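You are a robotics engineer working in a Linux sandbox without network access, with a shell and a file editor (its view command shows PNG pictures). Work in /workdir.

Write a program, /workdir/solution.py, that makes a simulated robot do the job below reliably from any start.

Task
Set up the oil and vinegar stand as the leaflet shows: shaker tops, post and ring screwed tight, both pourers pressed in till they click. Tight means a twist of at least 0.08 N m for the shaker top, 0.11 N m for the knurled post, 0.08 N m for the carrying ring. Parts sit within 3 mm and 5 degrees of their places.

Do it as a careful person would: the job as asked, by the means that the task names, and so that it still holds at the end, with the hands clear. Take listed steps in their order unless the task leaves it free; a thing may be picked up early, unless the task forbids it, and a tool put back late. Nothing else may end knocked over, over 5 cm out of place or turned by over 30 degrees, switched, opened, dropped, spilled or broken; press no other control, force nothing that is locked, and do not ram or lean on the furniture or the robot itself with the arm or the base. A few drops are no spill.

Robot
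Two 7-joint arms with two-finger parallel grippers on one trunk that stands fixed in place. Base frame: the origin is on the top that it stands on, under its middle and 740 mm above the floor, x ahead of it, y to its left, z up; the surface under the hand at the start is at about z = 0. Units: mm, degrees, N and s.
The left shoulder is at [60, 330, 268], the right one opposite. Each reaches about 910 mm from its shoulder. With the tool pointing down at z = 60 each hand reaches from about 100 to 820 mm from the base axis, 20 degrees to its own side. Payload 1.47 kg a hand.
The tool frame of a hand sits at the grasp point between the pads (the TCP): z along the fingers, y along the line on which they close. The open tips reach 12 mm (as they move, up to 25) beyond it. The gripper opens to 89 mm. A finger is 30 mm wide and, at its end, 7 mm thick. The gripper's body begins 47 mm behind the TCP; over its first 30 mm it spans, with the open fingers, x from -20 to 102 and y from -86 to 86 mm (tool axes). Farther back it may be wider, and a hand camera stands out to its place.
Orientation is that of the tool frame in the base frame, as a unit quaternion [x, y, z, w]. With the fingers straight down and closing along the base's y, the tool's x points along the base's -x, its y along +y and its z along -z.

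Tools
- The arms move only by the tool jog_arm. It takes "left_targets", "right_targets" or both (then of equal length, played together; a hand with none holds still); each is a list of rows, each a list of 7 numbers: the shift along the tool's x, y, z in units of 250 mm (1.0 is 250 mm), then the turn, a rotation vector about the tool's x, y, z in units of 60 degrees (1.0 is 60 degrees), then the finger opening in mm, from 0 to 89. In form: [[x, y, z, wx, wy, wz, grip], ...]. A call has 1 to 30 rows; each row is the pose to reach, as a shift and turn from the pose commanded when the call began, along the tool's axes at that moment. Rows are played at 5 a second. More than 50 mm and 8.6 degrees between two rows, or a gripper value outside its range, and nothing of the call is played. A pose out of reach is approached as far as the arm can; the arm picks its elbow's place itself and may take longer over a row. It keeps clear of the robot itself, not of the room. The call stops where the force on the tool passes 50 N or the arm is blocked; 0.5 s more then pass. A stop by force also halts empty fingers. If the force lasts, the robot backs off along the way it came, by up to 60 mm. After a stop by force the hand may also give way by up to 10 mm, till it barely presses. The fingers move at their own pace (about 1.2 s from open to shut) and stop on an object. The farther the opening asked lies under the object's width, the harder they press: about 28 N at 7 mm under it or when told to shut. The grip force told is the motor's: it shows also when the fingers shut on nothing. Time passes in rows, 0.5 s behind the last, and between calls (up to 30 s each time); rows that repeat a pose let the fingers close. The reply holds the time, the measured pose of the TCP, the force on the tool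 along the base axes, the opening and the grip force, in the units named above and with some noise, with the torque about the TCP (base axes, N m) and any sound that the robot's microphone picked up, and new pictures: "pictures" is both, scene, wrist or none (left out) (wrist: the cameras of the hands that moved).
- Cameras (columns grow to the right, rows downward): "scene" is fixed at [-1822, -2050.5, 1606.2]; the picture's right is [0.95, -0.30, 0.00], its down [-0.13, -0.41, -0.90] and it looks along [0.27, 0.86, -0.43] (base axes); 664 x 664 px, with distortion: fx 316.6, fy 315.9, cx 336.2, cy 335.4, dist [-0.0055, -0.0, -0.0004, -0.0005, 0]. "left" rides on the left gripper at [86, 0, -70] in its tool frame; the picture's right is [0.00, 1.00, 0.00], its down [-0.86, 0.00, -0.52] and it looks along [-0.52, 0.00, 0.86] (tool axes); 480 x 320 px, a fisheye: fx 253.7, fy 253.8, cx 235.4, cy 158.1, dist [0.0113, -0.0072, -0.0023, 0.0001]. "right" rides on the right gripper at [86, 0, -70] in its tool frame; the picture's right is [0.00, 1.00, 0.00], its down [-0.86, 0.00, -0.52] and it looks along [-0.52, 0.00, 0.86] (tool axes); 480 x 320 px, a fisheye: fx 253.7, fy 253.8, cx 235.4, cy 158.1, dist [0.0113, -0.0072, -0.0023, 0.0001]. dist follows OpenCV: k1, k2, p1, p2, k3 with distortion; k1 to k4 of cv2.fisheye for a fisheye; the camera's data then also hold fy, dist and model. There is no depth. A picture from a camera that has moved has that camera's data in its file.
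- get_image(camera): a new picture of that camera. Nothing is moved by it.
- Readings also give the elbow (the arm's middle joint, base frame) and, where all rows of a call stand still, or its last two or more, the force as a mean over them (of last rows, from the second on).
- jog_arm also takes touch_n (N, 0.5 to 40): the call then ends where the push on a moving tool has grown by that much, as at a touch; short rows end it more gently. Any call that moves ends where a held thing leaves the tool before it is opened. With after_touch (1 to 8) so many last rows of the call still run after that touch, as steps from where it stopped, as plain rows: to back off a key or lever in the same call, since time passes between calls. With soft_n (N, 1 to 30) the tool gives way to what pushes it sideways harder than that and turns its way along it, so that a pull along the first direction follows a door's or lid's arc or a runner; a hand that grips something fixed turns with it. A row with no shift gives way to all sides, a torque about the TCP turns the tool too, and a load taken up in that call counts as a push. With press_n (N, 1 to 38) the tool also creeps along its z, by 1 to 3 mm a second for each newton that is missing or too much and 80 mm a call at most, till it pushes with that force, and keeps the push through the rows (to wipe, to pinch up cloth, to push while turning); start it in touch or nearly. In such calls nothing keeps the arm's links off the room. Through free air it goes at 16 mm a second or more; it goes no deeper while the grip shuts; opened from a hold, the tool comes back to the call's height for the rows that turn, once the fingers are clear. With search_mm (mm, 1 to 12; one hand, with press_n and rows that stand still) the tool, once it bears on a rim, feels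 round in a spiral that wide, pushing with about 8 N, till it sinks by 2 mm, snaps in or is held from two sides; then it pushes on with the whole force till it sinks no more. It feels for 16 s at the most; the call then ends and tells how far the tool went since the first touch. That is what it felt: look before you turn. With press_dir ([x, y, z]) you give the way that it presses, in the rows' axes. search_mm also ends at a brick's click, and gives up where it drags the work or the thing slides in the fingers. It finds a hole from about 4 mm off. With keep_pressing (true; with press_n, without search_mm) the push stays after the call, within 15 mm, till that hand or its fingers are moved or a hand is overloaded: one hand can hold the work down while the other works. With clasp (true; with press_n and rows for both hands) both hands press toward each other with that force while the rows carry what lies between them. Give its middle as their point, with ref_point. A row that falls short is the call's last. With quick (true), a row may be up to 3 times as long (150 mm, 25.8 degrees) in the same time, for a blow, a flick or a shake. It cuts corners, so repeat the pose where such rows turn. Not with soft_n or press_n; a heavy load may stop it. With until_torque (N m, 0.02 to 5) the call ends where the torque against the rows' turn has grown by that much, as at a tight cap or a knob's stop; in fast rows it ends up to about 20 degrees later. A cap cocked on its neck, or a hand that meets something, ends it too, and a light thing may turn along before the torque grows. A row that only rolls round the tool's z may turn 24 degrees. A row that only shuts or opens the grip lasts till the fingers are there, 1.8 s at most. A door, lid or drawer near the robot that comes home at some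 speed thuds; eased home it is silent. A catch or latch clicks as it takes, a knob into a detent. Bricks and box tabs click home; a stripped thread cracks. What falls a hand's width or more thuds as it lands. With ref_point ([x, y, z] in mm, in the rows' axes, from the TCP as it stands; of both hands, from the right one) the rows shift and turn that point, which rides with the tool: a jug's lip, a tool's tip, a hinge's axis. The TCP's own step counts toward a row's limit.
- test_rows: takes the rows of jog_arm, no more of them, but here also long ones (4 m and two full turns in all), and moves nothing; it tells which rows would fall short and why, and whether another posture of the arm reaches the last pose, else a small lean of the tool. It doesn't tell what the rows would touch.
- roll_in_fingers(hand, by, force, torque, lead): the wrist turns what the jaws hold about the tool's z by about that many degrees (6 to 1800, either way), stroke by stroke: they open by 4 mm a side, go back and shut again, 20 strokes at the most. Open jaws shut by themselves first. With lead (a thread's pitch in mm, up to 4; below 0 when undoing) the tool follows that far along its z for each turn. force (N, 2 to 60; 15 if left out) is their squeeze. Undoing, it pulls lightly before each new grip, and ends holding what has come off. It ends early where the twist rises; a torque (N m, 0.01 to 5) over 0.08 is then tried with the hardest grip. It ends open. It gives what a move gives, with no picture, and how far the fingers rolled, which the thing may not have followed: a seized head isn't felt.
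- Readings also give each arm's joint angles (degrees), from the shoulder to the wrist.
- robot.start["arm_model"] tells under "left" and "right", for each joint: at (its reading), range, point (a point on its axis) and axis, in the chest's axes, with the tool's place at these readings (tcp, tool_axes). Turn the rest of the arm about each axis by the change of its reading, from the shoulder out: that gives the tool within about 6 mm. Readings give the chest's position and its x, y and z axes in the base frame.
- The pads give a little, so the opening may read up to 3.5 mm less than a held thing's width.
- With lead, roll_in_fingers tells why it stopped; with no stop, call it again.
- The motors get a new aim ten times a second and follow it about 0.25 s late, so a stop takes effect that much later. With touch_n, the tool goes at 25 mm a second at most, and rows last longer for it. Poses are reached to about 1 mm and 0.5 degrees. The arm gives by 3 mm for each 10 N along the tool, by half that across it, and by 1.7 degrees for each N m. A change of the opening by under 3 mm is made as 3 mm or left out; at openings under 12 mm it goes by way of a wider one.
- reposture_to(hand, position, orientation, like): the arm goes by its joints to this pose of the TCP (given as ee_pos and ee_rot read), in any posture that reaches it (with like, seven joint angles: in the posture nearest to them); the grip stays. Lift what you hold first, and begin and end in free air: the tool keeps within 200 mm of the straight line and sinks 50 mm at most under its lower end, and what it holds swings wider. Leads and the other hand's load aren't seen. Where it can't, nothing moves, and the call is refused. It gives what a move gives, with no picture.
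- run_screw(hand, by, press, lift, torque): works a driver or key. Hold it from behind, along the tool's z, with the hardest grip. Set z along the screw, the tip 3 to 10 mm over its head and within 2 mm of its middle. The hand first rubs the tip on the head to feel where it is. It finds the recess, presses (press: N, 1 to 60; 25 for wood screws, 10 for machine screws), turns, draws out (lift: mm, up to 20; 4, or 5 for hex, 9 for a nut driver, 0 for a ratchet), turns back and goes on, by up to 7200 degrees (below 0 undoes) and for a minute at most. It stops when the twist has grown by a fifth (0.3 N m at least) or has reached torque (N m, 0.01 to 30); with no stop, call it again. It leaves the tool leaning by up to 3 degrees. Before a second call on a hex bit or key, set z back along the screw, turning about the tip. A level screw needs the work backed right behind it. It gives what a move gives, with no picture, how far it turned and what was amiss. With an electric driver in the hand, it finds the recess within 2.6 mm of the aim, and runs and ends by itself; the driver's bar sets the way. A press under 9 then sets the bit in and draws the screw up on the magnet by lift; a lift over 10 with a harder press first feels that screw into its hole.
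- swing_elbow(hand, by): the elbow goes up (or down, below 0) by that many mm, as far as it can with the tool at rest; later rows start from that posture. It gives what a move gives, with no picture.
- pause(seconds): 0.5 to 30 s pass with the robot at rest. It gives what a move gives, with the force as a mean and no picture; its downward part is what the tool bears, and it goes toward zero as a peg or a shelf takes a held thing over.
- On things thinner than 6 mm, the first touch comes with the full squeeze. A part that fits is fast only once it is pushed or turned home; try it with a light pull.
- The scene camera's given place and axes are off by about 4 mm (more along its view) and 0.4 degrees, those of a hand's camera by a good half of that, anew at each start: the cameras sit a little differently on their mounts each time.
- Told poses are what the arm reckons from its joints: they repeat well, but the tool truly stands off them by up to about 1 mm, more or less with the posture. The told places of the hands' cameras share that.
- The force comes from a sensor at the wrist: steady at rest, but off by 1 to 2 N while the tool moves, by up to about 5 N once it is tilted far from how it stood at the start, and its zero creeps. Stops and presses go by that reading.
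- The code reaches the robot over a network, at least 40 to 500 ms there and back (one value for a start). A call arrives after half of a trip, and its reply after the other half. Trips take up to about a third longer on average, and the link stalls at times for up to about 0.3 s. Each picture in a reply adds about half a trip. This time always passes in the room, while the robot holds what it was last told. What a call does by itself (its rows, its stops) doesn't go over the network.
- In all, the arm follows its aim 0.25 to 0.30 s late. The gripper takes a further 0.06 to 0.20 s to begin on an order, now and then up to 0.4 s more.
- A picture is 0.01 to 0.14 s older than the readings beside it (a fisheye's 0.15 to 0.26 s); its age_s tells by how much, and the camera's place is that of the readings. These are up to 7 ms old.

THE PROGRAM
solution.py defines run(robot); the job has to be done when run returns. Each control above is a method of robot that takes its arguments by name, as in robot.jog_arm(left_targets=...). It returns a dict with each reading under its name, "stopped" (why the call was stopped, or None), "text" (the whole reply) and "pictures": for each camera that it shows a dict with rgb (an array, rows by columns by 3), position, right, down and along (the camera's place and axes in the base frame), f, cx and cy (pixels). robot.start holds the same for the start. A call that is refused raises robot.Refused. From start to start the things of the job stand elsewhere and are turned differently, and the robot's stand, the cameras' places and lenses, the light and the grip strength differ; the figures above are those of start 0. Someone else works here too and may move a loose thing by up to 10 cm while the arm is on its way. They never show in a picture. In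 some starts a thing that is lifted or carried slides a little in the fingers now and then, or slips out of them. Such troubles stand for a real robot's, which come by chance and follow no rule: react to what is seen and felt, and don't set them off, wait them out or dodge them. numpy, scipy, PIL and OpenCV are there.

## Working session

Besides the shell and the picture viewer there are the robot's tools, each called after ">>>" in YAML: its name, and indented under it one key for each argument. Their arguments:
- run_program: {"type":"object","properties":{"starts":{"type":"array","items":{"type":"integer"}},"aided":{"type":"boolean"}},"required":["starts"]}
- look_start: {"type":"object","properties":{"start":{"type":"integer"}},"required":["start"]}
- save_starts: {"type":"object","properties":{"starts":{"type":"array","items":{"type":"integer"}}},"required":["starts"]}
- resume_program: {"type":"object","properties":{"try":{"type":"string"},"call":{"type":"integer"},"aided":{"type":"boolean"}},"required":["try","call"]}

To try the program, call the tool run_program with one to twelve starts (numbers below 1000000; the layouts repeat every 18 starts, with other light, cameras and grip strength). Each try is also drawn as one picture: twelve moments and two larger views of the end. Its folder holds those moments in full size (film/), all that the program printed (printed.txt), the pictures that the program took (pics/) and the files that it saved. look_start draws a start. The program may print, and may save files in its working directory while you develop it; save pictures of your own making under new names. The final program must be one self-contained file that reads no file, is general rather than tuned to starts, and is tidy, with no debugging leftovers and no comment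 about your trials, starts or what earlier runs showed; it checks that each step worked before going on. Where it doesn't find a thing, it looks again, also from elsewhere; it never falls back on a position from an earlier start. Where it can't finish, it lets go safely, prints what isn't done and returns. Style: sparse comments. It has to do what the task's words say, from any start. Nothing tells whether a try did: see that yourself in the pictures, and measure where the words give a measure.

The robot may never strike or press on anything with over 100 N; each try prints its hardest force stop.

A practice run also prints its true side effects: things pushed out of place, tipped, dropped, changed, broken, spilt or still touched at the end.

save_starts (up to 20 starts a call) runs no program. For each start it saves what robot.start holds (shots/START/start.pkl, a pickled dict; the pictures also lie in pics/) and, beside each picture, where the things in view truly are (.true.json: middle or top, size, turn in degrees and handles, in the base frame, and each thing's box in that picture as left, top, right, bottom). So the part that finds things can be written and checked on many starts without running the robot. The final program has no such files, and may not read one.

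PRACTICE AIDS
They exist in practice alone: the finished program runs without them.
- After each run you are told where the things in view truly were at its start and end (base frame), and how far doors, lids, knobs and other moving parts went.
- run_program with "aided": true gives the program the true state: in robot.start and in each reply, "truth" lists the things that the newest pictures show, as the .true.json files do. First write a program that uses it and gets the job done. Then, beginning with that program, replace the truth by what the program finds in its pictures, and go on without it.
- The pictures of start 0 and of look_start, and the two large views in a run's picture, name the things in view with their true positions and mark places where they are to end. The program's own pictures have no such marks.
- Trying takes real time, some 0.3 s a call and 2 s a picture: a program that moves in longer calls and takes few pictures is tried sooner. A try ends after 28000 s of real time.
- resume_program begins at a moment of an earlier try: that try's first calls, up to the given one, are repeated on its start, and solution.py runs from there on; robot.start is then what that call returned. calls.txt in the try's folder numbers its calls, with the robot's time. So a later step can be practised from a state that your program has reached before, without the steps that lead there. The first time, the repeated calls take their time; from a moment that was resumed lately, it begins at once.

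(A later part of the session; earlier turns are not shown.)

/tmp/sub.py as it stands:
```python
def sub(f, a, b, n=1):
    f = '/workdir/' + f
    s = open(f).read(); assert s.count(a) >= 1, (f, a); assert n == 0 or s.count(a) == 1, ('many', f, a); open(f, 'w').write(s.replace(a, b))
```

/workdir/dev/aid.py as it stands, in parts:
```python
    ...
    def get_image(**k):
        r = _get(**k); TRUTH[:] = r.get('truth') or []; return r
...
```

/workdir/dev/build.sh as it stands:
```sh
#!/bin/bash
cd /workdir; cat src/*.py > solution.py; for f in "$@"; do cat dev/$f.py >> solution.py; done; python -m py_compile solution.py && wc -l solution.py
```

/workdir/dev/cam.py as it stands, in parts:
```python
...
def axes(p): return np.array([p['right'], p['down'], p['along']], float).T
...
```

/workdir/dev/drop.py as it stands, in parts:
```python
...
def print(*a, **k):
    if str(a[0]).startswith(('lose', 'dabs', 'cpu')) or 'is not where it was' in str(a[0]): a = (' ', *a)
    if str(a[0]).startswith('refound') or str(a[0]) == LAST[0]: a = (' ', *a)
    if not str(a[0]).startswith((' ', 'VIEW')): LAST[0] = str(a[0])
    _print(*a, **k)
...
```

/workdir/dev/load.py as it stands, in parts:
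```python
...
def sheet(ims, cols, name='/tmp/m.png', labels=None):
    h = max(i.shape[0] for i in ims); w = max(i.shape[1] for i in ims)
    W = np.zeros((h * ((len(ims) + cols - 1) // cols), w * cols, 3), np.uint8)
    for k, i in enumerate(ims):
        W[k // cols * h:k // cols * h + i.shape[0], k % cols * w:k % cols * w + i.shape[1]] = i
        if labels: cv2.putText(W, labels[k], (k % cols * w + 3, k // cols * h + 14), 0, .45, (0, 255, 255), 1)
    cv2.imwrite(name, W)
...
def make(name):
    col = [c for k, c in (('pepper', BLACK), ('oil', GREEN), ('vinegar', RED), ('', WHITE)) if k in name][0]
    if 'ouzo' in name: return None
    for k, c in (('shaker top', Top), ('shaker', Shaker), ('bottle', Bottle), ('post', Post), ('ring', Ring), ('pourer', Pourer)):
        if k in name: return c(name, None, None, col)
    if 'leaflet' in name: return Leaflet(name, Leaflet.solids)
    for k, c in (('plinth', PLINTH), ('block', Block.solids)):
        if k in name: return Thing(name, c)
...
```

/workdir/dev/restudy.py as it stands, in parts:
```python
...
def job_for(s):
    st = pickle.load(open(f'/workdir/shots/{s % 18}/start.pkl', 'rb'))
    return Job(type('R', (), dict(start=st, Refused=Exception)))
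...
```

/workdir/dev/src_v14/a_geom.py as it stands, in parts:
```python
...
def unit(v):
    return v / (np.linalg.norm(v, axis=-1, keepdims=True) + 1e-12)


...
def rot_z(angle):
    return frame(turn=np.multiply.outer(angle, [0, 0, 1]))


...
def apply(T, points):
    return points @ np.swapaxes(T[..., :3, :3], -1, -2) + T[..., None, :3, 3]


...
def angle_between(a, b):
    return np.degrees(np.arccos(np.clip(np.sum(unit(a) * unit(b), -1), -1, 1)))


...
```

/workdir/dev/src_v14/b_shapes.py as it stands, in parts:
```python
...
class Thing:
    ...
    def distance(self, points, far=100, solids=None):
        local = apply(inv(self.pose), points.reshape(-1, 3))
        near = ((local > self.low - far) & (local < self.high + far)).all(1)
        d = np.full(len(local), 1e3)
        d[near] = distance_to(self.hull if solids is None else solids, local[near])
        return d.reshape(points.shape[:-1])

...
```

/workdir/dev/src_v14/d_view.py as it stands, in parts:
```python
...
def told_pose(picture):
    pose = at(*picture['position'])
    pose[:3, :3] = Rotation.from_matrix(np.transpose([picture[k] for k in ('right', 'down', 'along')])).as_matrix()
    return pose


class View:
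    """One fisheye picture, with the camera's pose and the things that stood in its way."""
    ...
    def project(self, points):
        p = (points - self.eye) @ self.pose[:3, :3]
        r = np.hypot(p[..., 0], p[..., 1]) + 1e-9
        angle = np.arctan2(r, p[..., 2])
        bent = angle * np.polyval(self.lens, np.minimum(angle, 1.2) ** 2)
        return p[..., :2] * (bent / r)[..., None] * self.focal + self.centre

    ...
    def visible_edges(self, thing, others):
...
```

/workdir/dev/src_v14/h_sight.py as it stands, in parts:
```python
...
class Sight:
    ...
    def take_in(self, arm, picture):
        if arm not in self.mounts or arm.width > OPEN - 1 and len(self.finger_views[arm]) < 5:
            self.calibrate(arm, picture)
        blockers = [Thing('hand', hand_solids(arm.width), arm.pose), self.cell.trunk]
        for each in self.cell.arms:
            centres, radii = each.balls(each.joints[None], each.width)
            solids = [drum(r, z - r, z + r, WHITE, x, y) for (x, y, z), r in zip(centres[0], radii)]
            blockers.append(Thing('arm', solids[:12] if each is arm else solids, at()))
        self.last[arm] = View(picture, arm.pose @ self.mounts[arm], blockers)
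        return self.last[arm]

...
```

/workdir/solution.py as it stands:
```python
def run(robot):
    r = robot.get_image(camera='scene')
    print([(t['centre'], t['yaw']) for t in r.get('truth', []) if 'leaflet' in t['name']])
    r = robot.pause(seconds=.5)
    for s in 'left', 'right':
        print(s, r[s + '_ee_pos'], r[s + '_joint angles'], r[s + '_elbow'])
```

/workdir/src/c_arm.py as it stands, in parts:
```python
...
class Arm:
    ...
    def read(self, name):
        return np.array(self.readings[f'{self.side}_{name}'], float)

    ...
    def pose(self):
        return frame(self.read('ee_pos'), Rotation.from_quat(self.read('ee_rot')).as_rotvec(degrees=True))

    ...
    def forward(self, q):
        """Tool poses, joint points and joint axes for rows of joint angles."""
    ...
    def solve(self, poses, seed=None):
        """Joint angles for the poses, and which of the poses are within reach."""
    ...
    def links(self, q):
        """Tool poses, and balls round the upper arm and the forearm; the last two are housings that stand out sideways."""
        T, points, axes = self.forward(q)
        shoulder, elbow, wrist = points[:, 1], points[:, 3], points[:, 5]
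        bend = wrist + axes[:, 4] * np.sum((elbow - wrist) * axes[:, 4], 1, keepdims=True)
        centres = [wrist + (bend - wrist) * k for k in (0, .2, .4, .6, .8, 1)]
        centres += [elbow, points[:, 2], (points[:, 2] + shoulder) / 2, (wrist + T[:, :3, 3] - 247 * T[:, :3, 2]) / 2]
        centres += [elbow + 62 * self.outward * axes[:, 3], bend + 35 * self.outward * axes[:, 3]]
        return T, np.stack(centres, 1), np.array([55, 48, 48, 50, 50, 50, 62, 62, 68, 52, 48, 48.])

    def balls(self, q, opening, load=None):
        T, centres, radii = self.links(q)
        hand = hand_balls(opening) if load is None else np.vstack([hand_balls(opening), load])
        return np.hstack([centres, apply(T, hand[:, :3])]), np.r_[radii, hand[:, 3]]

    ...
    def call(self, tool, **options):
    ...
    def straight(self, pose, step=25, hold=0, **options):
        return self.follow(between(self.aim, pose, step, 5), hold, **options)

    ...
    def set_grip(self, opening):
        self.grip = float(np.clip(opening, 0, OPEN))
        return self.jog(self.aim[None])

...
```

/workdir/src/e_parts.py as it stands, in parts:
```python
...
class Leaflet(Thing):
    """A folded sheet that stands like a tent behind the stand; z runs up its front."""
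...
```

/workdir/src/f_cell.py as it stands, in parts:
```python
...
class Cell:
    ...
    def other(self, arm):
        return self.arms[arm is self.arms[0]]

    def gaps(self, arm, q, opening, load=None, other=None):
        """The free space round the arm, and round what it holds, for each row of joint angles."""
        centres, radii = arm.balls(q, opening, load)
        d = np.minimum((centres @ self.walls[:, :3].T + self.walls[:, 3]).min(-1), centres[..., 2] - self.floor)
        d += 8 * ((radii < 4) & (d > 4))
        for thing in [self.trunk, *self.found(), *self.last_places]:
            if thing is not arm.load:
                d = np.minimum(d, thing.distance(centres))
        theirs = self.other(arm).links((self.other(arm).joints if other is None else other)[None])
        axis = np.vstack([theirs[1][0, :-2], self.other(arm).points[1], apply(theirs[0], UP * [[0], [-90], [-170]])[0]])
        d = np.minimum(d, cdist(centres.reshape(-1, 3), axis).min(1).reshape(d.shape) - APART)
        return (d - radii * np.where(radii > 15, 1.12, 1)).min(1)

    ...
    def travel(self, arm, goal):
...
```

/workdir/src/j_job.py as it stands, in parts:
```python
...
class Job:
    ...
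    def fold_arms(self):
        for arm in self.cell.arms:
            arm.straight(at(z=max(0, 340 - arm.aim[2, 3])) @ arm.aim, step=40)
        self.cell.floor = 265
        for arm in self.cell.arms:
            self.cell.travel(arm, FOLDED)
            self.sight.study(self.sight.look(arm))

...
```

```bash
cd /workdir && export OMP_NUM_THREADS=1 && cat dev/truthpose.py | head -20; python - <<'E'
exec(open('/workdir/dev/load.py').read())
d='/workdir/runs/081_start106'
calls=[l.split() for l in open(d+'/calls.txt')]; gi=[c[0] for c in calls if c[-1]=='get_image']
fs = sorted(f for f in glob.glob(d+'/pics/*.png') if '000_' not in f)
for f,c in zip(fs,gi):
    p=json.load(open(f[:-3]+'json')); p['rgb']=cv2.imread(f)[...,::-1].copy()
    v=View(p,told_pose(p)); L=make('leaflet'); L.pose=at(559,-319,0)@rot_z(179)@Leaflet.rests[0]
    n=len(v.visible_edges(L,[]))
    if n>20:
        u=fit(L,[v],[8,8,0,0,0,2]); print(os.path.basename(f),c,n,round(u,2),L.pose[:2,3],round(np.degrees(np.arctan2(L.pose[1,0],L.pose[0,0])),1),p['position'])
E
```

```text
def true_pose(t):
    c, name = np.array(t['centre'], float), t['name']
    if 'leaflet' in name: return at(c[0], c[1], 0) @ rot_z(t['yaw']) @ Leaflet.rests[0]
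    if t['tilt'] < 3 or not any(k in name for k in ('ring', 'pourer', 'bottle', 'shaker', 'post')):
        return at(c[0], c[1], t['foot_top_z'][0]) @ rot_z(t['yaw'])
    if 'ring' in name: return at(*c) @ rot_z(t['yaw'] - 90) @ rot_y(t['tilt']) @ rot_z(90) @ at(z=-28.3)
    return at(*c) @ rot_z(t['yaw'] + 180) @ rot_y(t['tilt']) @ at(z=-t['size'][2] / 2)
018_right.png 15 88 0.97 [ 554.76 -223.44] 179.7 [375.0, -328.4, 472.6]
025_right.png 20 207 0.99 [ 555.01 -222.76] 179.3 [513.9, -254.9, 403.2]
029_right.png 23 232 0.97 [ 557.5  -217.26] 179.1 [577.8, -302.4, 397.5]
033_right.png 26 197 0.98 [ 556.72 -219.21] 179.1 [672.0, -270.9, 347.1]
037_right.png 29 51 1.0 [ 551.6 -221.3] 179.2 [677.4, -113.0, 314.9]
044_right.png 34 118 0.5 [ 558.78 -224.06] 179.5 [212.1, -428.6, 409.6]
056_left.png 44 65 1.0 [ 564.84 -226.76] 179.1 [453.5, -97.2, 353.6]
065_right.png 51 105 0.84 [ 555.81 -224.97] 179.2 [843.1, -140.7, 200.2]
118_left.png 94 86 0.9 [ 564.72 -228.84] 179.3 [798.0, -7.9, 199.6]
122_left.png 98 90 1.0 [ 560.74 -226.4 ] 179.3 [628.7, -120.5, 342.4]
126_left.png 101 104 0.64 [ 565.74 -225.85] 179.0 [800.3, 112.1, 329.2]
129_left.png 104 110 0.71 [ 557.85 -224.13] 179.1 [704.9, 151.6, 282.0]
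134_left.png 108 108 0.84 [ 564.23 -225.65] 178.9 [723.5, 38.3, 182.2]
144_left.png 117 31 1.0 [ 561.66 -226.89] 179.2 [490.2, 31.0, 182.9]
152_left.png 124 45 1.0 [ 562.36 -226.65] 179.2 [484.3, 32.3, 206.9]
156_left.png 128 26 1.0 [ 564.23 -223.95] 178.6 [351.1, -232.4, 158.4]
165_left.png 136 33 1.0 [ 560.2  -227.69] 179.2 [568.7, -12.8, 199.5]
173_left.png 143 41 1.0 [ 561.6  -226.18] 179.3 [573.0, -14.6, 227.1]
179_left.png 148 91 0.72 [ 557.57 -226.87] 179.1 [433.5, 92.7, 229.2]
201_right.png 167 43 0.42 [ 557.05 -235.5 ] 177.6 [517.5, 223.0, 159.3]
209_right.png 175 61 0.63 [ 561.59 -235.09] 179.1 [463.1, 90.9, 200.3]
217_right.png 182 72 0.61 [ 572.78 -234.78] 178.9 [466.3, 95.7, 227.1]
223_right.png 187 34 1.0 [ 560.91 -220.29] 178.9 [336.5, -21.4, 231.1]
236_right.png 199 58 1.0 [ 553.89 -230.09] 179.3 [488.3, 39.9, 227.2]
258_left.png 219 45 1.0 [ 564.31 -223.49] 179.2 [434.7, 17.8, 363.8]
261_left.png 222 33 1.0 [ 564.79 -224.69] 179.1 [424.5, 45.5, 379.2]
274_left.png 234 90 1.0 [ 562.35 -223.91] 179.2 [536.2, -17.6, 260.1]
282_left.png 241 91 1.0 [ 563.14 -223.4 ] 179.2 [536.6, -17.2, 287.7]
286_left.png 245 131 0.77 [ 558.21 -224.23] 179.1 [398.1, 52.9, 287.4]
308_left.png 265 105 0.88 [ 560.56 -222.81] 179.1 [499.4, 54.9, 283.0]
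313_left.png 270 148 0.48 [ 562.05 -223.7 ] 179.2 [612.4, -163.0, 155.6]
323_left.png 279 242 0.48 [ 564.57 -217.24] 178.5 [449.3, 83.6, 289.2]
330_left.png 286 224 0.49 [ 564.84 -217.15] 178.5 [450.4, 142.7, 249.4]
337_left.png 292 91 1.0 [ 563.29 -223.09] 179.2 [536.4, -17.1, 340.2]
372_left.png 325 147 0.58 [ 559.  -225.9] 179.2 [362.8, -19.5, 335.4]
388_right.png 340 64 1.0 [ 550.55 -224.43] 179.4 [597.7, -85.8, 234.2]
395_right.png 347 71 1.0 [ 550.88 -224.41] 179.3 [607.8, -92.8, 248.6]
400_right.png 351 140 1.0 [ 550.1  -223.92] 179.2 [706.2, -137.9, 253.5]
408_right.png 359 97 0.94 [ 557.78 -231.42] 179.0 [447.7, 26.1, 258.3]
415_right.png 366 101 0.86 [ 557.78 -231.19] 179.0 [449.3, 24.6, 273.8]
421_right.png 371 136 0.45 [ 552.34 -239.74] -178.6 [154.8, 156.9, 133.7]
430_right.png 380 31 1.0 [ 561.65 -222.51] 178.8 [552.5, -83.2, 300.1]
437_right.png 387 55 0.95 [ 565.41 -226.87] 178.0 [594.2, -125.3, 270.7]
443_right.png 392 129 0.58 [ 566.04 -235.37] 178.1 [578.8, 11.7, 308.6]
459_right.png 408 129 0.6 [ 566.25 -235.45] 178.1 [575.3, 11.0, 309.3]
467_left.png 416 137 0.88 [ 562.02 -229.95] 178.2 [354.1, -172.1, 157.6]
477_left.png 425 128 0.88 [ 579.45 -230.95] 178.2 [306.3, -59.7, 281.3]
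484_left.png 432 153 0.9 [ 580.49 -230.69] 178.5 [249.7, -75.6, 240.2]
511_left.png 458 28 1.0 [ 567.74 -229.16] 178.7 [385.9, -147.9, 374.6]
```

>>> resume_program:
  try: "081_start106"
  call: 380
  aided: true

```text
start 106: the program ran to its end; ended at 661 s after 2 calls; force stops 0; side effects: ladoxydo oil pourer is still touched; picture: runs/084_start106/film.png
truly, at the start (base frame, mm): salt shaker middle [804.0, -127.0, 29.0], turned 159.0 degrees; pepper shaker middle [750.0, -2.0, 29.0], turned -121.0 degrees; oil bottle middle [574.0, 184.0, 58.0], turned 34.0 degrees; vinegar bottle middle [631.0, -97.0, 58.0], turned -83.0 degrees; shaker top middle [506.0, 138.0, 9.0], turned 175.0 degrees; shaker top middle [285.0, -181.0, 9.0], turned -39.0 degrees; knurled post middle [269.0, -56.0, 75.0], turned -179.0 degrees; carrying ring middle [529.0, -140.0, 7.0], turned 77.0 degrees; pourer middle [252.0, 78.0, 11.0], turned -40.0 degrees; pourer middle [443.0, -174.0, 11.0], turned -1.0 degrees; leaflet middle [559.0, -319.0, 133.0], turned 179.0 degrees; marble plinth middle [450.0, -5.0, 20.0], turned -180.0 degrees; fittings block middle [209.0, -57.0, 10.0], turned -179.0 degrees
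truly, at the end (base frame, mm): salt shaker middle [495.0, 31.0, 49.0], turned 90.0 degrees; pepper shaker middle [716.0, -119.0, 17.0], turned -3.0 degrees; oil bottle middle [507.0, -35.0, 78.0], turned 75.0 degrees; vinegar bottle middle [391.0, -35.0, 78.0], turned -10.0 degrees; shaker top middle [404.0, 30.0, 29.0], turned 143.0 degrees; shaker top middle [495.0, 31.0, 77.0], turned 148.0 degrees; knurled post middle [450.0, -17.0, 90.0], turned -124.0 degrees; carrying ring middle [450.0, -17.0, 179.0], turned 2.0 degrees; pourer middle [507.0, -36.0, 194.0], turned -45.0 degrees; pourer middle [443.0, -174.0, 11.0], turned -1.0 degrees; marble plinth middle [450.0, -5.0, 20.0], turned 180.0 degrees; leaflet middle [559.0, -319.0, 133.0], turned 179.0 degrees; fittings block middle [209.0, -56.0, 10.0], turned -179.0 degrees
[([559.0, -319.0, 133.0], 179.0)]
left [375.0, 511.5, 487.5] [-28.1, -14.2, -1.5, 88.1, -0.2, 105.9, 0.2] [41.0, 320.9, 564.9]
right [520.6, -49.5, 200.1] [5.2, 48.6, 4.8, 72.5, 53.1, 110.1, -132.0] [313.1, -303.0, 423.0]
```

```bash
cd /workdir && sed -n 364,393p runs/081_start106/calls.txt | tr '\n' ';'; grep -n "def hand_balls" -B22 -A22 src/*.py | cut -d- -f3- | head -70; cat dev/setup.py | head -30
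```

```text
364 631.5 s jog_arm;365 632.7 s pause;366 632.9 s get_image;367 635.2 s jog_arm;368 636.4 s reposture_to;369 638.1 s reposture_to;370 639.4 s pause;371 639.6 s get_image;372 640.8 s jog_arm;373 643.4 s jog_arm;374 645.1 s jog_arm;375 646.9 s jog_arm;376 649.2 s reposture_to;377 651.2 s reposture_to;378 652.6 s reposture_to;379 653.8 s pause;380 654.0 s get_image;381 655.7 s jog_arm;382 656.9 s jog_arm;383 661.3 s jog_arm;384 662.7 s jog_arm;385 664.2 s jog_arm;386 665.5 s pause;387 665.7 s get_image;388 667.9 s jog_arm;389 669.2 s reposture_to;390 672.4 s reposture_to;391 673.6 s pause;392 673.9 s get_image;393 675.5 s jog_arm;        x, y = np.moveaxis(np.int32(points[..., :2] + 1000).clip(0, 1999), -1, 0)
        return self.heights[y, x] - points[..., 2]

    def settle(self, thing, poses):
        return at(z=self.depth(apply(poses, thing.skin)).max(-1) + 1) @ poses


def tip_reach(opening):
    """How far the finger tips lie beyond the TCP."""
    return np.sqrt(55 ** 2 - (opening / 2 - 9) ** 2) - 30


FINGER_ENDS = [slab(-15.35, 14.15, side * 44.9 + .4, side * 52.5 + .4, -6.4, 11.6, FINGER) for side in (1, -1)]


def hand_solids(opening):
    tip, y = tip_reach(opening), opening / 2
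    return [slab(-22, 22, -50, 50, -120, -42)] + [solid for side in (1, -1) for solid in (
        slab(-16.5, 16.5, side * (y - .5), side * (y + 12), tip - 50, tip + 1),
        slab(-20, 20, side * (y + 1), side * (y + 44), tip - 110, tip - 42))]


src/b_shapes.py:212:def hand_balls(opening):
    tip, y = tip_reach(opening), opening / 2
    finger = [[x, y + 3.5, tip - 3.5, 3.5] for x in (-12, 0, 12)]
    finger += [[x, y + 6.5, tip - dz, 7] for x in (-9, 9) for dz in (18, 32, 46)]
    finger += [[0, y + 12, tip - 58, 15], [0, y + 31, tip - 73, 16], [0, 30, -68, 24], [0, 22, -110, 32]]
    body = [[0, 0, -68, 24], [-38, 0, -101, 24], [88, 0, -80, 24], [58, 0, -110, 18], [0, 0, -155, 48],
            [0, 0, -205, 42], [0, 0, -250, 45]]
    return np.vstack([finger, np.multiply(finger, [1, -1, 1, 1]), body])


exec(open('/workdir/dev/restudy.py').read().split("if __name__")[0])
def setup(run, n):
    job = job_for(int(run.split('start')[-1])); cell = job.cell
    v = views(run, [n])[0]
    for t, (_, P, h) in zip(cell.things, v.d['things']): t.pose = P
    for t, (_, P, h) in zip(cell.things, v.d['things']):
        if h not in (None, 'left', 'right') and P is not None: t.ride_on(t.base)
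    cell.set_table(cell.things[0].pose)
    return job, v
```

```bash
cd /workdir && export OMP_NUM_THREADS=1 && sed -n 1,25p dev/restudy.py; python - <<'E'
exec(open('/workdir/dev/restudy.py').read().split("if __name__")[0])
job = job_for(106); cell = job.cell; arm = [a for a in cell.arms if a.side=='right'][0]
L = cell.things[1]; L.pose = at(559,-319,0)@rot_z(179)@Leaflet.rests[0]
q=np.array([5.2, 48.6, 4.8, 72.5, 53.1, 110.1, -132.0]); T=arm.forward(q[None])[0][0]; print(T)
for dz,back in ((0,0),(-40,0),(-40,30),(-40,60)):
    P=at(z=dz)@T@at(z=-back); q2,ok=arm.solve(P[None],q)
    c,r=arm.balls(q2,30); d=L.distance(c)[0]
    i=np.argsort(d-r)[:3]
    print(dz,back,q2[0],[(int(k),c[0,k].round(),r[k],round(d[k]-r[k],1), round(d[k]-r[k]*1.12,1)) for k in i], apply(P,np.array([[86,0,-70.]])))
print(L.hull)
E
```

```text
exec(open('/workdir/dev/load.py').read()); exec(open('/workdir/dev/truthpose.py').read())
if os.environ.get('PATCH'): exec(open(os.environ['PATCH']).read())
def job_for(s):
    st = pickle.load(open(f'/workdir/shots/{s % 18}/start.pkl', 'rb'))
    return Job(type('R', (), dict(start=st, Refused=Exception)))
def err(th, vs):
    ts = [t for v in vs for t in v.truth if th.name in t['name']]
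    if not ts: return -1
    return min(length((th.pose - true_pose(t))[:3, 3]) if th.name == 'leaflet' else length((t['centre'] - th.middle)[:2]) for t in ts)
if __name__ == '__main__':
  for run in sys.argv[1:]:
    for folder in sorted(glob.glob(f'/workdir/runs/{run}*')):
        s = int(folder.split('start')[-1]); job = job_for(s); cell, sight = job.cell, job.sight; t0 = time.time()
        vs = []; line = {}
        for f in sorted(glob.glob(folder + '/v???.pkl'))[:14]:
            v = load_view(f)
            if v.d['why'] in ('pick', 'bring_over'): break
            vs.append(v); v.evidence = Evidence(v, cell.found()); sight.study(v)
            for th in cell.found(): line.setdefault(th, len(vs))
            if len(cell.found()) == len(cell.things): break
        out = [f"{th.name.split()[-1] if th.name != 'shaker top' else 'top'}@{line[th]}:{err(th, vs):.0f}" + '!!!' * int(err(th, vs) > 9) if th in line else th.name + ' MISSING' for th in cell.things]
        print(os.path.basename(folder), len(vs), f'{time.time() - t0:.0f}s', ' '.join(out), flush=True)
[[ -0.19   0.7   -0.69 520.54]
 [  0.18   0.72   0.67 -48.69]
 [  0.97   0.01  -0.26 200.31]
 [  0.     0.     0.     1.  ]]
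0 0 [   5.2   48.6    4.8   72.5   53.1  110.1 -132. ] [(8, array([ 170., -320.,  365.]), np.float64(68.0), np.float64(932.0), np.float64(923.8)), (6, array([ 313., -302.,  423.]), np.float64(62.0), np.float64(938.0), np.float64(930.6)), (7, array([ 279., -310.,  462.]), np.float64(62.0), np.float64(938.0), np.float64(930.6))] [[552.64 -80.76 301.49]]
-40 0 [   5.43   52.23    4.8    72.49   51.96  107.82 -134.98] [(8, array([ 175., -319.,  358.]), np.float64(68.0), np.float64(932.0), np.float64(923.8)), (6, array([ 322., -300.,  406.]), np.float64(62.0), np.float64(938.0), np.float64(930.6)), (7, array([ 291., -308.,  448.]), np.float64(62.0), np.float64(938.0), np.float64(930.6))] [[552.64 -80.76 261.49]]
-40 30 [   3.38   55.95    4.8    64.76   51.34  111.84 -132.72] [(8, array([ 181., -323.,  350.]), np.float64(68.0), np.float64(932.0), np.float64(923.8)), (6, array([ 332., -309.,  389.]), np.float64(62.0), np.float64(938.0), np.float64(930.6)), (7, array([ 303., -315.,  432.]), np.float64(62.0), np.float64(938.0), np.float64(930.6))] [[ 573.37 -101.01  269.25]]
-40 60 [   1.51   60.93    4.8    54.88   51.35  116.45 -129.67] [(0, array([ 683., -289.,  286.]), np.float64(55.0), np.float64(31.1), np.float64(24.5)), (9, array([ 708., -273.,  263.]), np.float64(52.0), np.float64(37.5), np.float64(31.2)), (1, array([ 621., -295.,  316.]), np.float64(48.0), np.float64(46.3), np.float64(40.6))] [[ 594.1  -121.26  277.01]]
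[[   0.     0.5  152.5  210.     0.5  152.5    0.     0.     0. ]
 [   0.    51.   145.   209.    49.   145.     0.     0.     9. ]
 [   0.     0.5  -12.5  220.     0.5    0.5    0.     0.     6. ]
 [-220.5    0.5   25.     0.5    0.5   20.     0.     0.     6. ]
 [ 220.5    0.5   25.     0.5    0.5   20.     0.     0.     6. ]]
```

```bash
cd /workdir && cat > dev/x_leaf.py <<'E'

def run(robot):
    st = dict(robot.start); st.update(robot.pause(seconds=.5))
    arm = Arm(robot, 'right', st); arm.grip = 0
    def say(m):
        t = [(t['centre'], t['yaw'], t['tilt']) for t in robot.get_image(camera='scene').get('truth', []) if 'leaflet' in t['name']]
        print(m, np.round(arm.pose[:3, 3], 1), arm.joints, arm.read('elbow'), t)
    arm.straight(at(z=-40) @ arm.aim, step=4, touch_n=7); say('low')
    arm.set_grip(arm.width + 10)
    for k in range(4):
        arm.straight(arm.aim @ at(z=-20)); say('back')
E
dev/build.sh x_leaf
```

```text
1913 solution.py
```

>>> resume_program:
  try: "081_start106"
  call: 380
  aided: true

```text
start 106: the program crashed; ended at 670 s after 11 calls; force stops 0; side effects: none; picture: runs/085_start106/film.png
truly, at the start (base frame, mm): salt shaker middle [804.0, -127.0, 29.0], turned 159.0 degrees; pepper shaker middle [750.0, -2.0, 29.0], turned -121.0 degrees; oil bottle middle [574.0, 184.0, 58.0], turned 34.0 degrees; vinegar bottle middle [631.0, -97.0, 58.0], turned -83.0 degrees; shaker top middle [506.0, 138.0, 9.0], turned 175.0 degrees; shaker top middle [285.0, -181.0, 9.0], turned -39.0 degrees; knurled post middle [269.0, -56.0, 75.0], turned -179.0 degrees; carrying ring middle [529.0, -140.0, 7.0], turned 77.0 degrees; pourer middle [252.0, 78.0, 11.0], turned -40.0 degrees; pourer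 middle [443.0, -174.0, 11.0], turned -1.0 degrees; leaflet middle [559.0, -319.0, 133.0], turned 179.0 degrees; marble plinth middle [450.0, -5.0, 20.0], turned -180.0 degrees; fittings block middle [209.0, -57.0, 10.0], turned -179.0 degrees
truly, at the end (base frame, mm): salt shaker middle [495.0, 31.0, 49.0], turned 90.0 degrees; pepper shaker middle [716.0, -119.0, 17.0], turned -3.0 degrees; oil bottle middle [507.0, -35.0, 78.0], turned 75.0 degrees; vinegar bottle middle [391.0, -35.0, 78.0], turned -10.0 degrees; shaker top middle [404.0, 30.0, 29.0], turned 143.0 degrees; shaker top middle [495.0, 31.0, 77.0], turned 148.0 degrees; knurled post middle [450.0, -17.0, 90.0], turned -124.0 degrees; carrying ring middle [450.0, -17.0, 179.0], turned 2.0 degrees; pourer middle [508.0, -35.0, 152.0], turned -55.0 degrees; pourer middle [443.0, -174.0, 11.0], turned -1.0 degrees; marble plinth middle [450.0, -5.0, 20.0], turned 180.0 degrees; leaflet middle [564.0, -328.0, 133.0], turned 177.0 degrees; fittings block middle [209.0, -56.0, 10.0], turned -179.0 degrees
low [520.3 -49.1 159.7] [   6.7   52.2    2.7   72.5   53.2  108.6 -135.5] [ 322.  -297.   405.8] [([559.0, -319.0, 133.0], 179.0, 0)]
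back [533.2 -63.1 165.3] [   5.2   54.4    2.8   67.7   52.6  111.2 -133.7] [ 327.  -303.1  396. ] [([559.0, -319.0, 133.0], 179.0, 0)]
back [547.4 -77.  170.1] [   3.7   57.4    3.    61.8   52.2  114.  -131.9] [ 334.1 -309.9  381.9] [([559.0, -319.0, 133.0], 179.0, 0)]
back [561.3 -89.9 175.1] [   2.1   60.8    3.4   55.    52.1  116.9 -129.6] [ 341.  -316.1  364.7] [([559.0, -319.0, 133.0], 179.0, 0)]
Traceback (most recent call last):
  File "solution.py", line 1913, in run
    arm.straight(arm.aim @ at(z=-20)); say('back')
    ~~~~~~~~~~~~^^^^^^^^^^^^^^^^^^^^^
  File "solution.py", line 476, in straight
    return self.follow(between(self.aim, pose, step, 5), hold, **options)
           ~~~~~~~~~~~^^^^^^^^^^^^^^^^^^^^^^^^^^^^^^^^^^^^^^^^^^^^^^^^^^^
  File "solution.py", line 470, in follow
    reply = self.jog(poses[start:start + 26], hold if start + 26 >= len(poses) else 0, **options)
  File "solution.py", line 465, in jog
    raise Trouble(reply['stopped'] or 'out of reach')
<run_path>.Trouble: stopped in row 1 (right hand): the arm was blocked; the commanded pose is now the measured one
```

View /workdir/runs/085_start106/film.png

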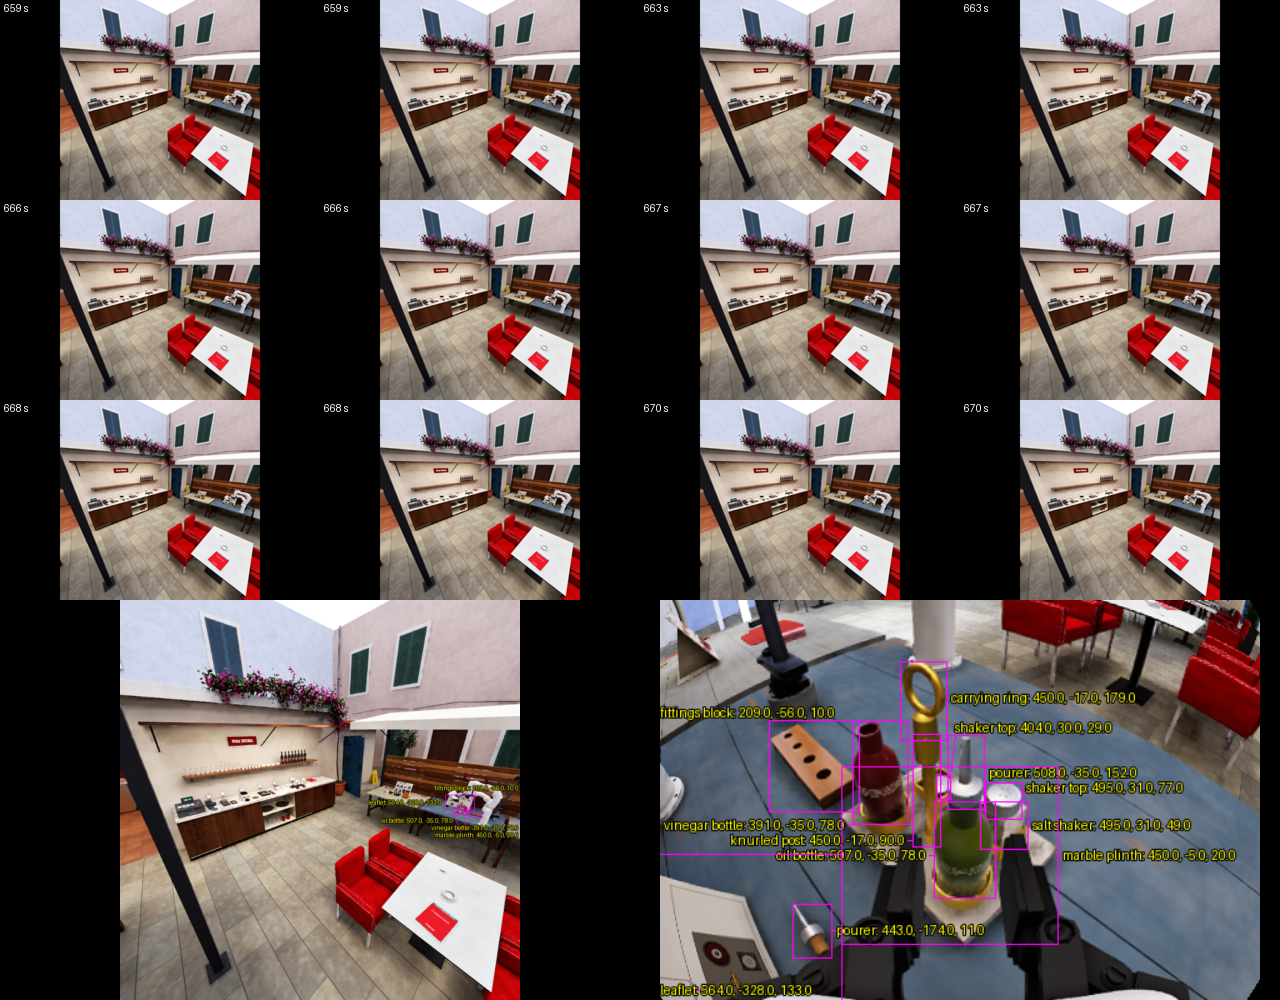

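```bash
cd /workdir && export OMP_NUM_THREADS=1 && python - <<'E'
exec(open('/workdir/dev/restudy.py').read().split("if __name__")[0])
job = job_for(106); cell = job.cell; arm = [a for a in cell.arms if a.side=='right'][0]; left=cell.other(arm)
q=np.array([2.1,60.8,3.4,55,52.1,116.9,-129.6]); T,p,a=arm.forward(q[None]); print(p[0],a[0],arm.outward); print(arm.links(q[None])[1:])
# a view for the left camera
for eye in ([330,-20,330],[820,60,380],[450,-60,420]):
  eye=np.array(eye,float); d=unit(np.array([640,-320,270])-eye); r=unit(np.cross(d,UP)); C=at(*eye); C[:3,:3]=np.c_[r,np.cross(d,r),d]
  P=C@inv(job.sight.told[left]); q2,ok=left.solve(P[None]); print(q2,ok,P[:3,3],cell.gaps(left,q2,89,other=q))
E
```

```text
[[  60.13 -329.88  268.1 ]
 [  60.13 -329.88  268.1 ]
 [ 315.76 -320.41  411.04]
 [ 341.22 -316.35  365.31]
 [ 682.37 -289.7   286.39]
 [ 682.37 -289.7   286.39]
 [ 665.11 -191.37  214.12]] [[ 0.    0.    1.  ]
 [-0.04  1.    0.  ]
 [ 0.87  0.03  0.49]
 [-0.07  1.    0.05]
 [ 0.9   0.08 -0.43]
 [ 0.3   0.6   0.74]
 [-0.69  0.67 -0.26]] -1.0
(array([[[ 682.37, -289.7 ,  286.39],
        [ 620.91, -295.31,  316.12],
        [ 559.45, -300.92,  345.84],
        [ 497.99, -306.53,  375.57],
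        [ 436.53, -312.14,  405.3 ],
        [ 375.07, -317.75,  435.03],
        [ 341.22, -316.35,  365.31],
        [ 315.76, -320.41,  411.04],
        [ 187.95, -325.14,  339.57],
        [ 707.35, -273.27,  262.93],
        [ 345.31, -378.14,  362.1 ],
        [ 377.38, -352.63,  433.21]]]), array([55., 48., 48., 50., 50., 50., 62., 62., 68., 52., 48., 48.]))
[[  54.88   43.37    0.    131.76   10.5  -108.53   -0.92]] [False] [401.03 -88.31 277.95] [22.62]
[[  7.92  89.09   0.     8.61 107.17 108.06 -91.51]] [False] [781.   -23.05 316.74] [-163.02]
[[ 40.27  25.62   0.   127.48 -14.35 -70.12   6.51]] [False] [ 496.83 -123.55  341.33] [19.82]
```

```bash
cd /workdir && export OMP_NUM_THREADS=1 && cat > dev/x_leaf.py <<'E'

import pickle
def run(robot):
    job = Job(robot); cell = job.cell; job.fold_arms()
    left, right = [[a for a in cell.arms if a.side == s][0] for s in ('left', 'right')]
    cell.floor = 230
    cell.travel(left, np.array([-75, -60, 0, 120, 0, 60, 0.]))
    out = []
    def shot():
        left.call('pause', seconds=.6)
        out.append((right.joints, right.width, robot.get_image(camera='left')['pictures']['left']))
    best = []
    for q7 in (0, 170):
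      for q6 in range(15, 100, 5):
        q = np.array([-90, -60, 0, 120, 0, q6, q7], float); C = left.forward(q[None])[0][0] @ job.sight.told[left]
        best.append((angle_between(C[:3, 2], np.array([300, -250, 560]) - C[:3, 3]), q6, q7))
    print(min(best)); _, q6, q7 = min(best)
    cell.travel(left, np.array([-65, -60, 0, 120, 0, q6, q7], float))
    for q in ([10, -14, 0, 100, 0, 94, 0], [10, -14, 0, 100, 90, 94, 0], [10, -14, 0, 100, -90, 94, 0], [10, -14, 0, 100, 90, 30, 0], [50, -45, 0, 125, 0, 100, 0], [-40, -14, 0, 100, 90, 94, 0]):
        try:
            cell.travel(right, np.array(q, float)); shot()
        except Trouble as t: print(t)
    pickle.dump(out, open('arm.pkl', 'wb'))
E
dev/build.sh x_leaf
```

```text
1925 solution.py
```

>>> run_program:
  starts: [3]
  aided: true

```text
start 3: the program ran to its end; ended at 59 s after 45 calls; force stops 0; side effects: none; picture: runs/086_start3/film.png
truly, at the start (base frame, mm): salt shaker middle [440.0, -34.0, 29.0], turned 135.0 degrees; pepper shaker middle [413.0, 78.0, 29.0], turned 157.0 degrees; oil bottle middle [339.0, 270.0, 58.0], turned 158.0 degrees; vinegar bottle middle [395.0, 381.0, 58.0], turned -55.0 degrees; shaker top middle [126.0, -165.0, 9.0], turned -25.0 degrees; shaker top middle [212.0, -271.0, 9.0], turned -120.0 degrees; knurled post middle [358.0, -142.0, 75.0], turned -94.0 degrees; carrying ring middle [172.0, -12.0, 7.0], turned 73.0 degrees; pourer middle [542.0, -191.0, 11.0], turned -102.0 degrees; pourer middle [210.0, -130.0, 11.0], turned 128.0 degrees; fittings block middle [353.0, -202.0, 10.0], turned -94.0 degrees; marble plinth middle [305.0, 50.0, 20.0], turned -90.0 degrees; leaflet middle [636.0, 133.0, 133.0], turned -92.0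 degrees
truly, at the end (base frame, mm): salt shaker middle [440.0, -34.0, 29.0], turned 135.0 degrees; pepper shaker middle [413.0, 78.0, 29.0], turned 157.0 degrees; oil bottle middle [339.0, 270.0, 58.0], turned 158.0 degrees; vinegar bottle middle [395.0, 381.0, 58.0], turned -55.0 degrees; shaker top middle [126.0, -165.0, 9.0], turned -25.0 degrees; knurled post middle [358.0, -142.0, 75.0], turned -94.0 degrees; carrying ring middle [172.0, -12.0, 7.0], turned 73.0 degrees; pourer middle [542.0, -191.0, 11.0], turned -102.0 degrees; pourer middle [210.0, -130.0, 11.0], turned 128.0 degrees
(np.float64(80.95971154345781), 95, 0)
```

```bash
cd /workdir && sed -i 's/\[-75, -60/[60, -60/; s/\[-90, -60/[68, -60/; s/\[-65, -60/[68, -60/' dev/x_leaf.py && dev/build.sh x_leaf
```

```text
1925 solution.py
```

>>> run_program:
  starts: [3]
  aided: true

```text
start 3: the program ran to its end; ended at 58 s after 43 calls; force stops 0; side effects: none; picture: runs/087_start3/film.png
truly, at the start (base frame, mm): salt shaker middle [440.0, -34.0, 29.0], turned 135.0 degrees; pepper shaker middle [413.0, 78.0, 29.0], turned 157.0 degrees; oil bottle middle [339.0, 270.0, 58.0], turned 158.0 degrees; vinegar bottle middle [395.0, 381.0, 58.0], turned -55.0 degrees; shaker top middle [126.0, -165.0, 9.0], turned -25.0 degrees; shaker top middle [212.0, -271.0, 9.0], turned -120.0 degrees; knurled post middle [358.0, -142.0, 75.0], turned -94.0 degrees; carrying ring middle [172.0, -12.0, 7.0], turned 73.0 degrees; pourer middle [542.0, -191.0, 11.0], turned -102.0 degrees; pourer middle [210.0, -130.0, 11.0], turned 128.0 degrees; fittings block middle [353.0, -202.0, 10.0], turned -94.0 degrees; marble plinth middle [305.0, 50.0, 20.0], turned -90.0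 degrees; leaflet middle [636.0, 133.0, 133.0], turned -92.0 degrees
truly, at the end (base frame, mm): salt shaker middle [440.0, -34.0, 29.0], turned 135.0 degrees; pepper shaker middle [413.0, 78.0, 29.0], turned 157.0 degrees; oil bottle middle [339.0, 270.0, 58.0], turned 158.0 degrees; vinegar bottle middle [395.0, 381.0, 58.0], turned -55.0 degrees; shaker top middle [126.0, -165.0, 9.0], turned -25.0 degrees; shaker top middle [212.0, -271.0, 9.0], turned -120.0 degrees; knurled post middle [358.0, -142.0, 75.0], turned -94.0 degrees; carrying ring middle [172.0, -12.0, 7.0], turned 73.0 degrees; pourer middle [542.0, -191.0, 11.0], turned -102.0 degrees; pourer middle [210.0, -130.0, 11.0], turned 128.0 degrees
(np.float64(1.3348960510297518), 35, 0)
```

```bash
cd /workdir && export OMP_NUM_THREADS=1 && cat > dev/armshow.py <<'E'
exec(open('/workdir/dev/restudy.py').read().split("if __name__")[0])
job = job_for(3); cell = job.cell; arm = [a for a in cell.arms if a.side==sys.argv[2]][0]
ims=[]
for q,w,p in pickle.load(open(f'/workdir/runs/{sys.argv[1]}/arm.pkl','rb')):
    v=View(p,told_pose(p)); s=3
    im=cv2.resize(p['rgb'][...,::-1],None,fx=s,fy=s,interpolation=cv2.INTER_CUBIC)
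    c,r=arm.balls(q[None],w); m=np.zeros(im.shape[:2],np.uint8); allp=[]
    for cc,rr in zip(c[0],r):
        d=unit(cc-v.eye); a=unit(np.cross(d,UP)); b=np.cross(d,a); t=np.linspace(0,6.28,40)[:,None]
        uv=(v.project(cc+rr*(1.12 if rr>15 else 1)*(np.cos(t)*a+np.sin(t)*b))+.5)*s; allp.append(uv)
        cv2.fillPoly(m,[np.int32(uv)],255)
    cv2.drawContours(im,cv2.findContours(m,cv2.RETR_LIST,cv2.CHAIN_APPROX_NONE)[0],-1,(0,255,0),1)
    uv=np.vstack(allp); cx,cy=(uv.min(0)+uv.max(0))/2; h=max(np.ptp(uv,axis=0))/2+40; k=280/h
    im=cv2.warpAffine(im,np.array([[k,0,280-k*cx],[0,k,280-k*cy]]),(560,560))
    ims.append(im if p['down'][2]<0 else np.ascontiguousarray(im[::-1,::-1]))
sheet(ims,3)
E
python dev/armshow.py 087_start3 right
```

```text
(no output)
```

View /tmp/m.png

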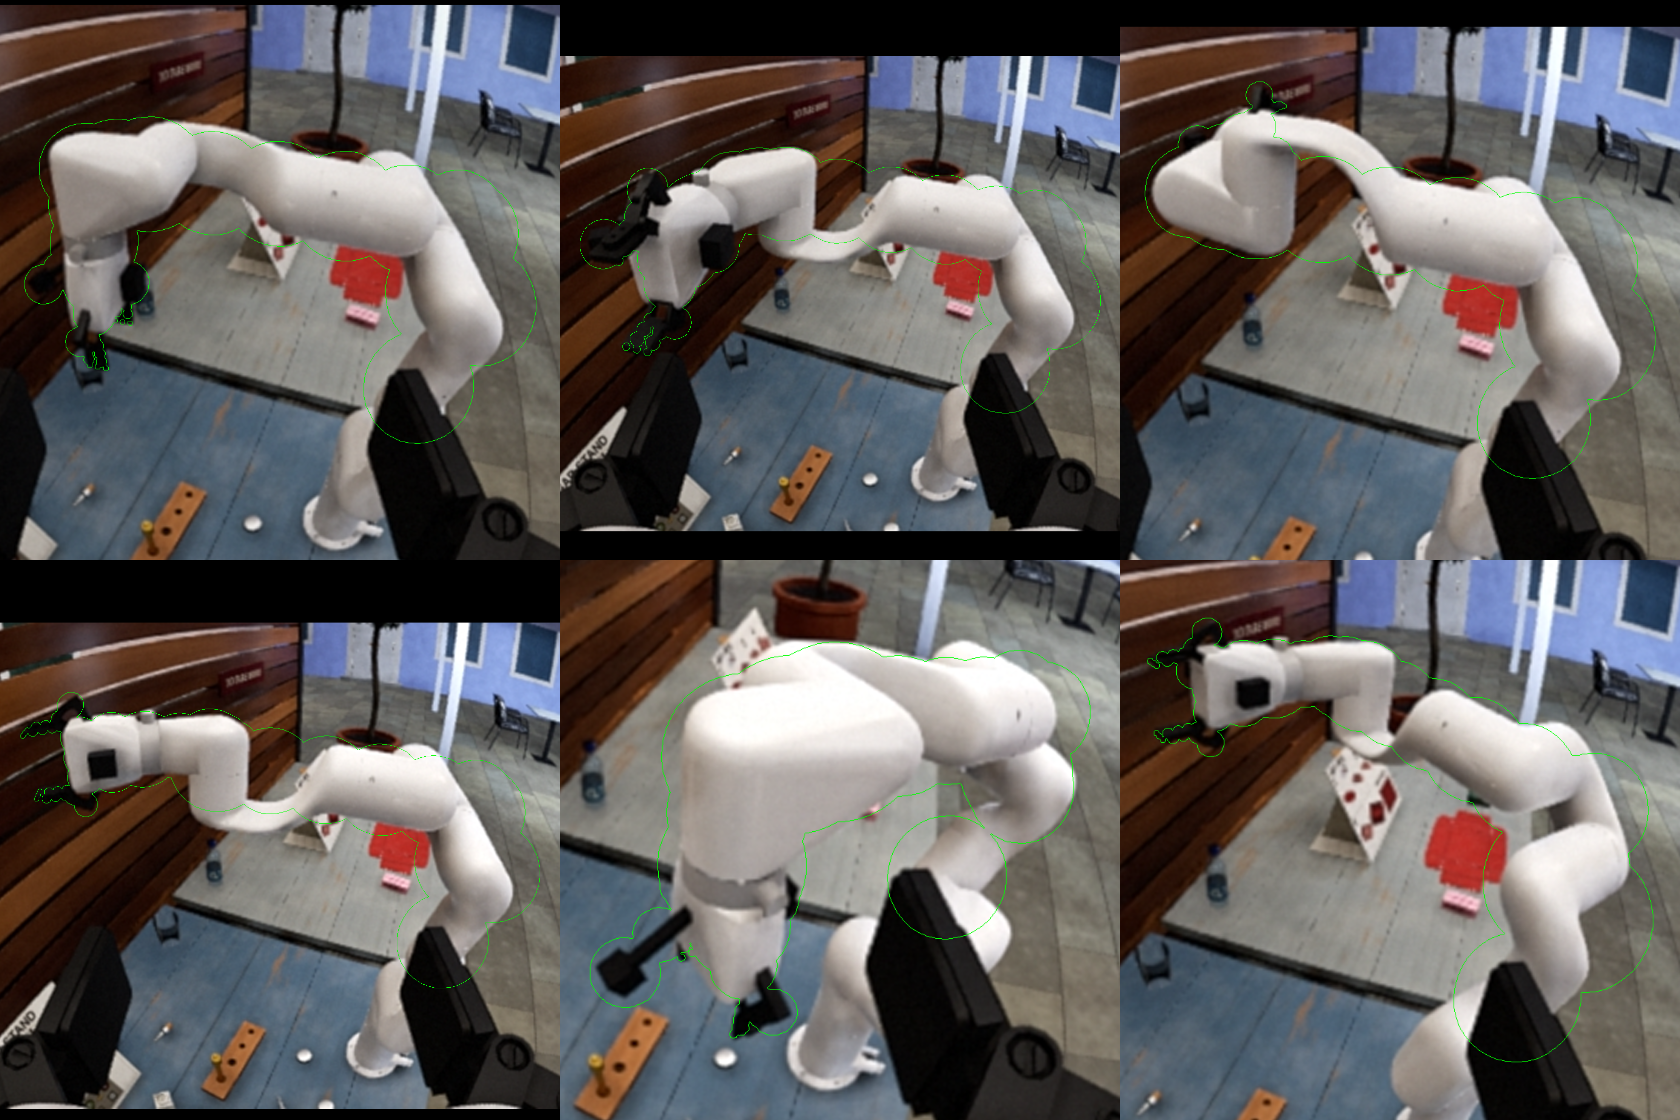

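```bash
cd /workdir && export OMP_NUM_THREADS=1 && grep -n "links(\|\.balls(\|:12\]\|:-2\]" src/*.py && python - <<'E'
exec(open('/tmp/sub.py').read())
sub('src/c_arm.py', """the last two are housings that stand out sideways.""", """the last four are housings that stand out sideways.""")
sub('src/c_arm.py', """        centres += [elbow + 62 * self.outward * axes[:, 3], bend + 35 * self.outward * axes[:, 3]]
        return T, np.stack(centres, 1), np.array([55, 48, 48, 50, 50, 50, 62, 62, 68, 52, 48, 48.])
""", """        out = self.outward * axes
        centres += [elbow + 62 * out[:, 3], bend + 35 * out[:, 3], wrist + 52 * out[:, 5], centres[1] + 48 * out[:, 5]]
        return T, np.stack(centres, 1), np.array([55, 48, 48, 50, 50, 50, 62, 62, 68, 52, 48, 48, 43, 41.])
""")
sub('src/f_cell.py', "theirs[1][0, :-2]", "theirs[1][0, :-4]")
sub('src/h_sight.py', "solids[:12] if each is arm", "solids[:14] if each is arm")
E
python dev/armshow.py 087_start3 right; cp /tmp/m.png /tmp/m1.png
sed -i "s/for s in ('left', 'right')\]/for s in ('right', 'left')]/; s/camera='left')\['pictures'\]\['left'\]/camera='right')['pictures']['right']/" dev/x_leaf.py && dev/build.sh x_leaf
```

```text
src/c_arm.py:95:    def links(self, q):
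src/c_arm.py:106:        T, centres, radii = self.links(q)
src/c_arm.py:113:        balls = self.load.balls()
src/d_view.py:95:        drop = colours[:, :-2] - colours[:, 2:]
src/d_view.py:106:    peak[:, 1:-1] = middle * ((middle >= contrast[:, :-2]) & (middle > contrast[:, 2:]))
src/f_cell.py:51:        centres, radii = arm.balls(q, opening, load)
src/f_cell.py:57:        theirs = self.other(arm).links((self.other(arm).joints if other is None else other)[None])
src/f_cell.py:58:        axis = np.vstack([theirs[1][0, :-2], self.other(arm).points[1], apply(theirs[0], UP * [[0], [-90], [-170]])[0]])
src/h_sight.py:50:            centres, radii = each.balls(each.joints[None], each.width)
src/h_sight.py:52:            blockers.append(Thing('arm', solids[:12] if each is arm else solids, at()))
src/h_sight.py:215:            for i in np.argsort(-seen @ need / effort)[:12]:
1926 solution.py
```

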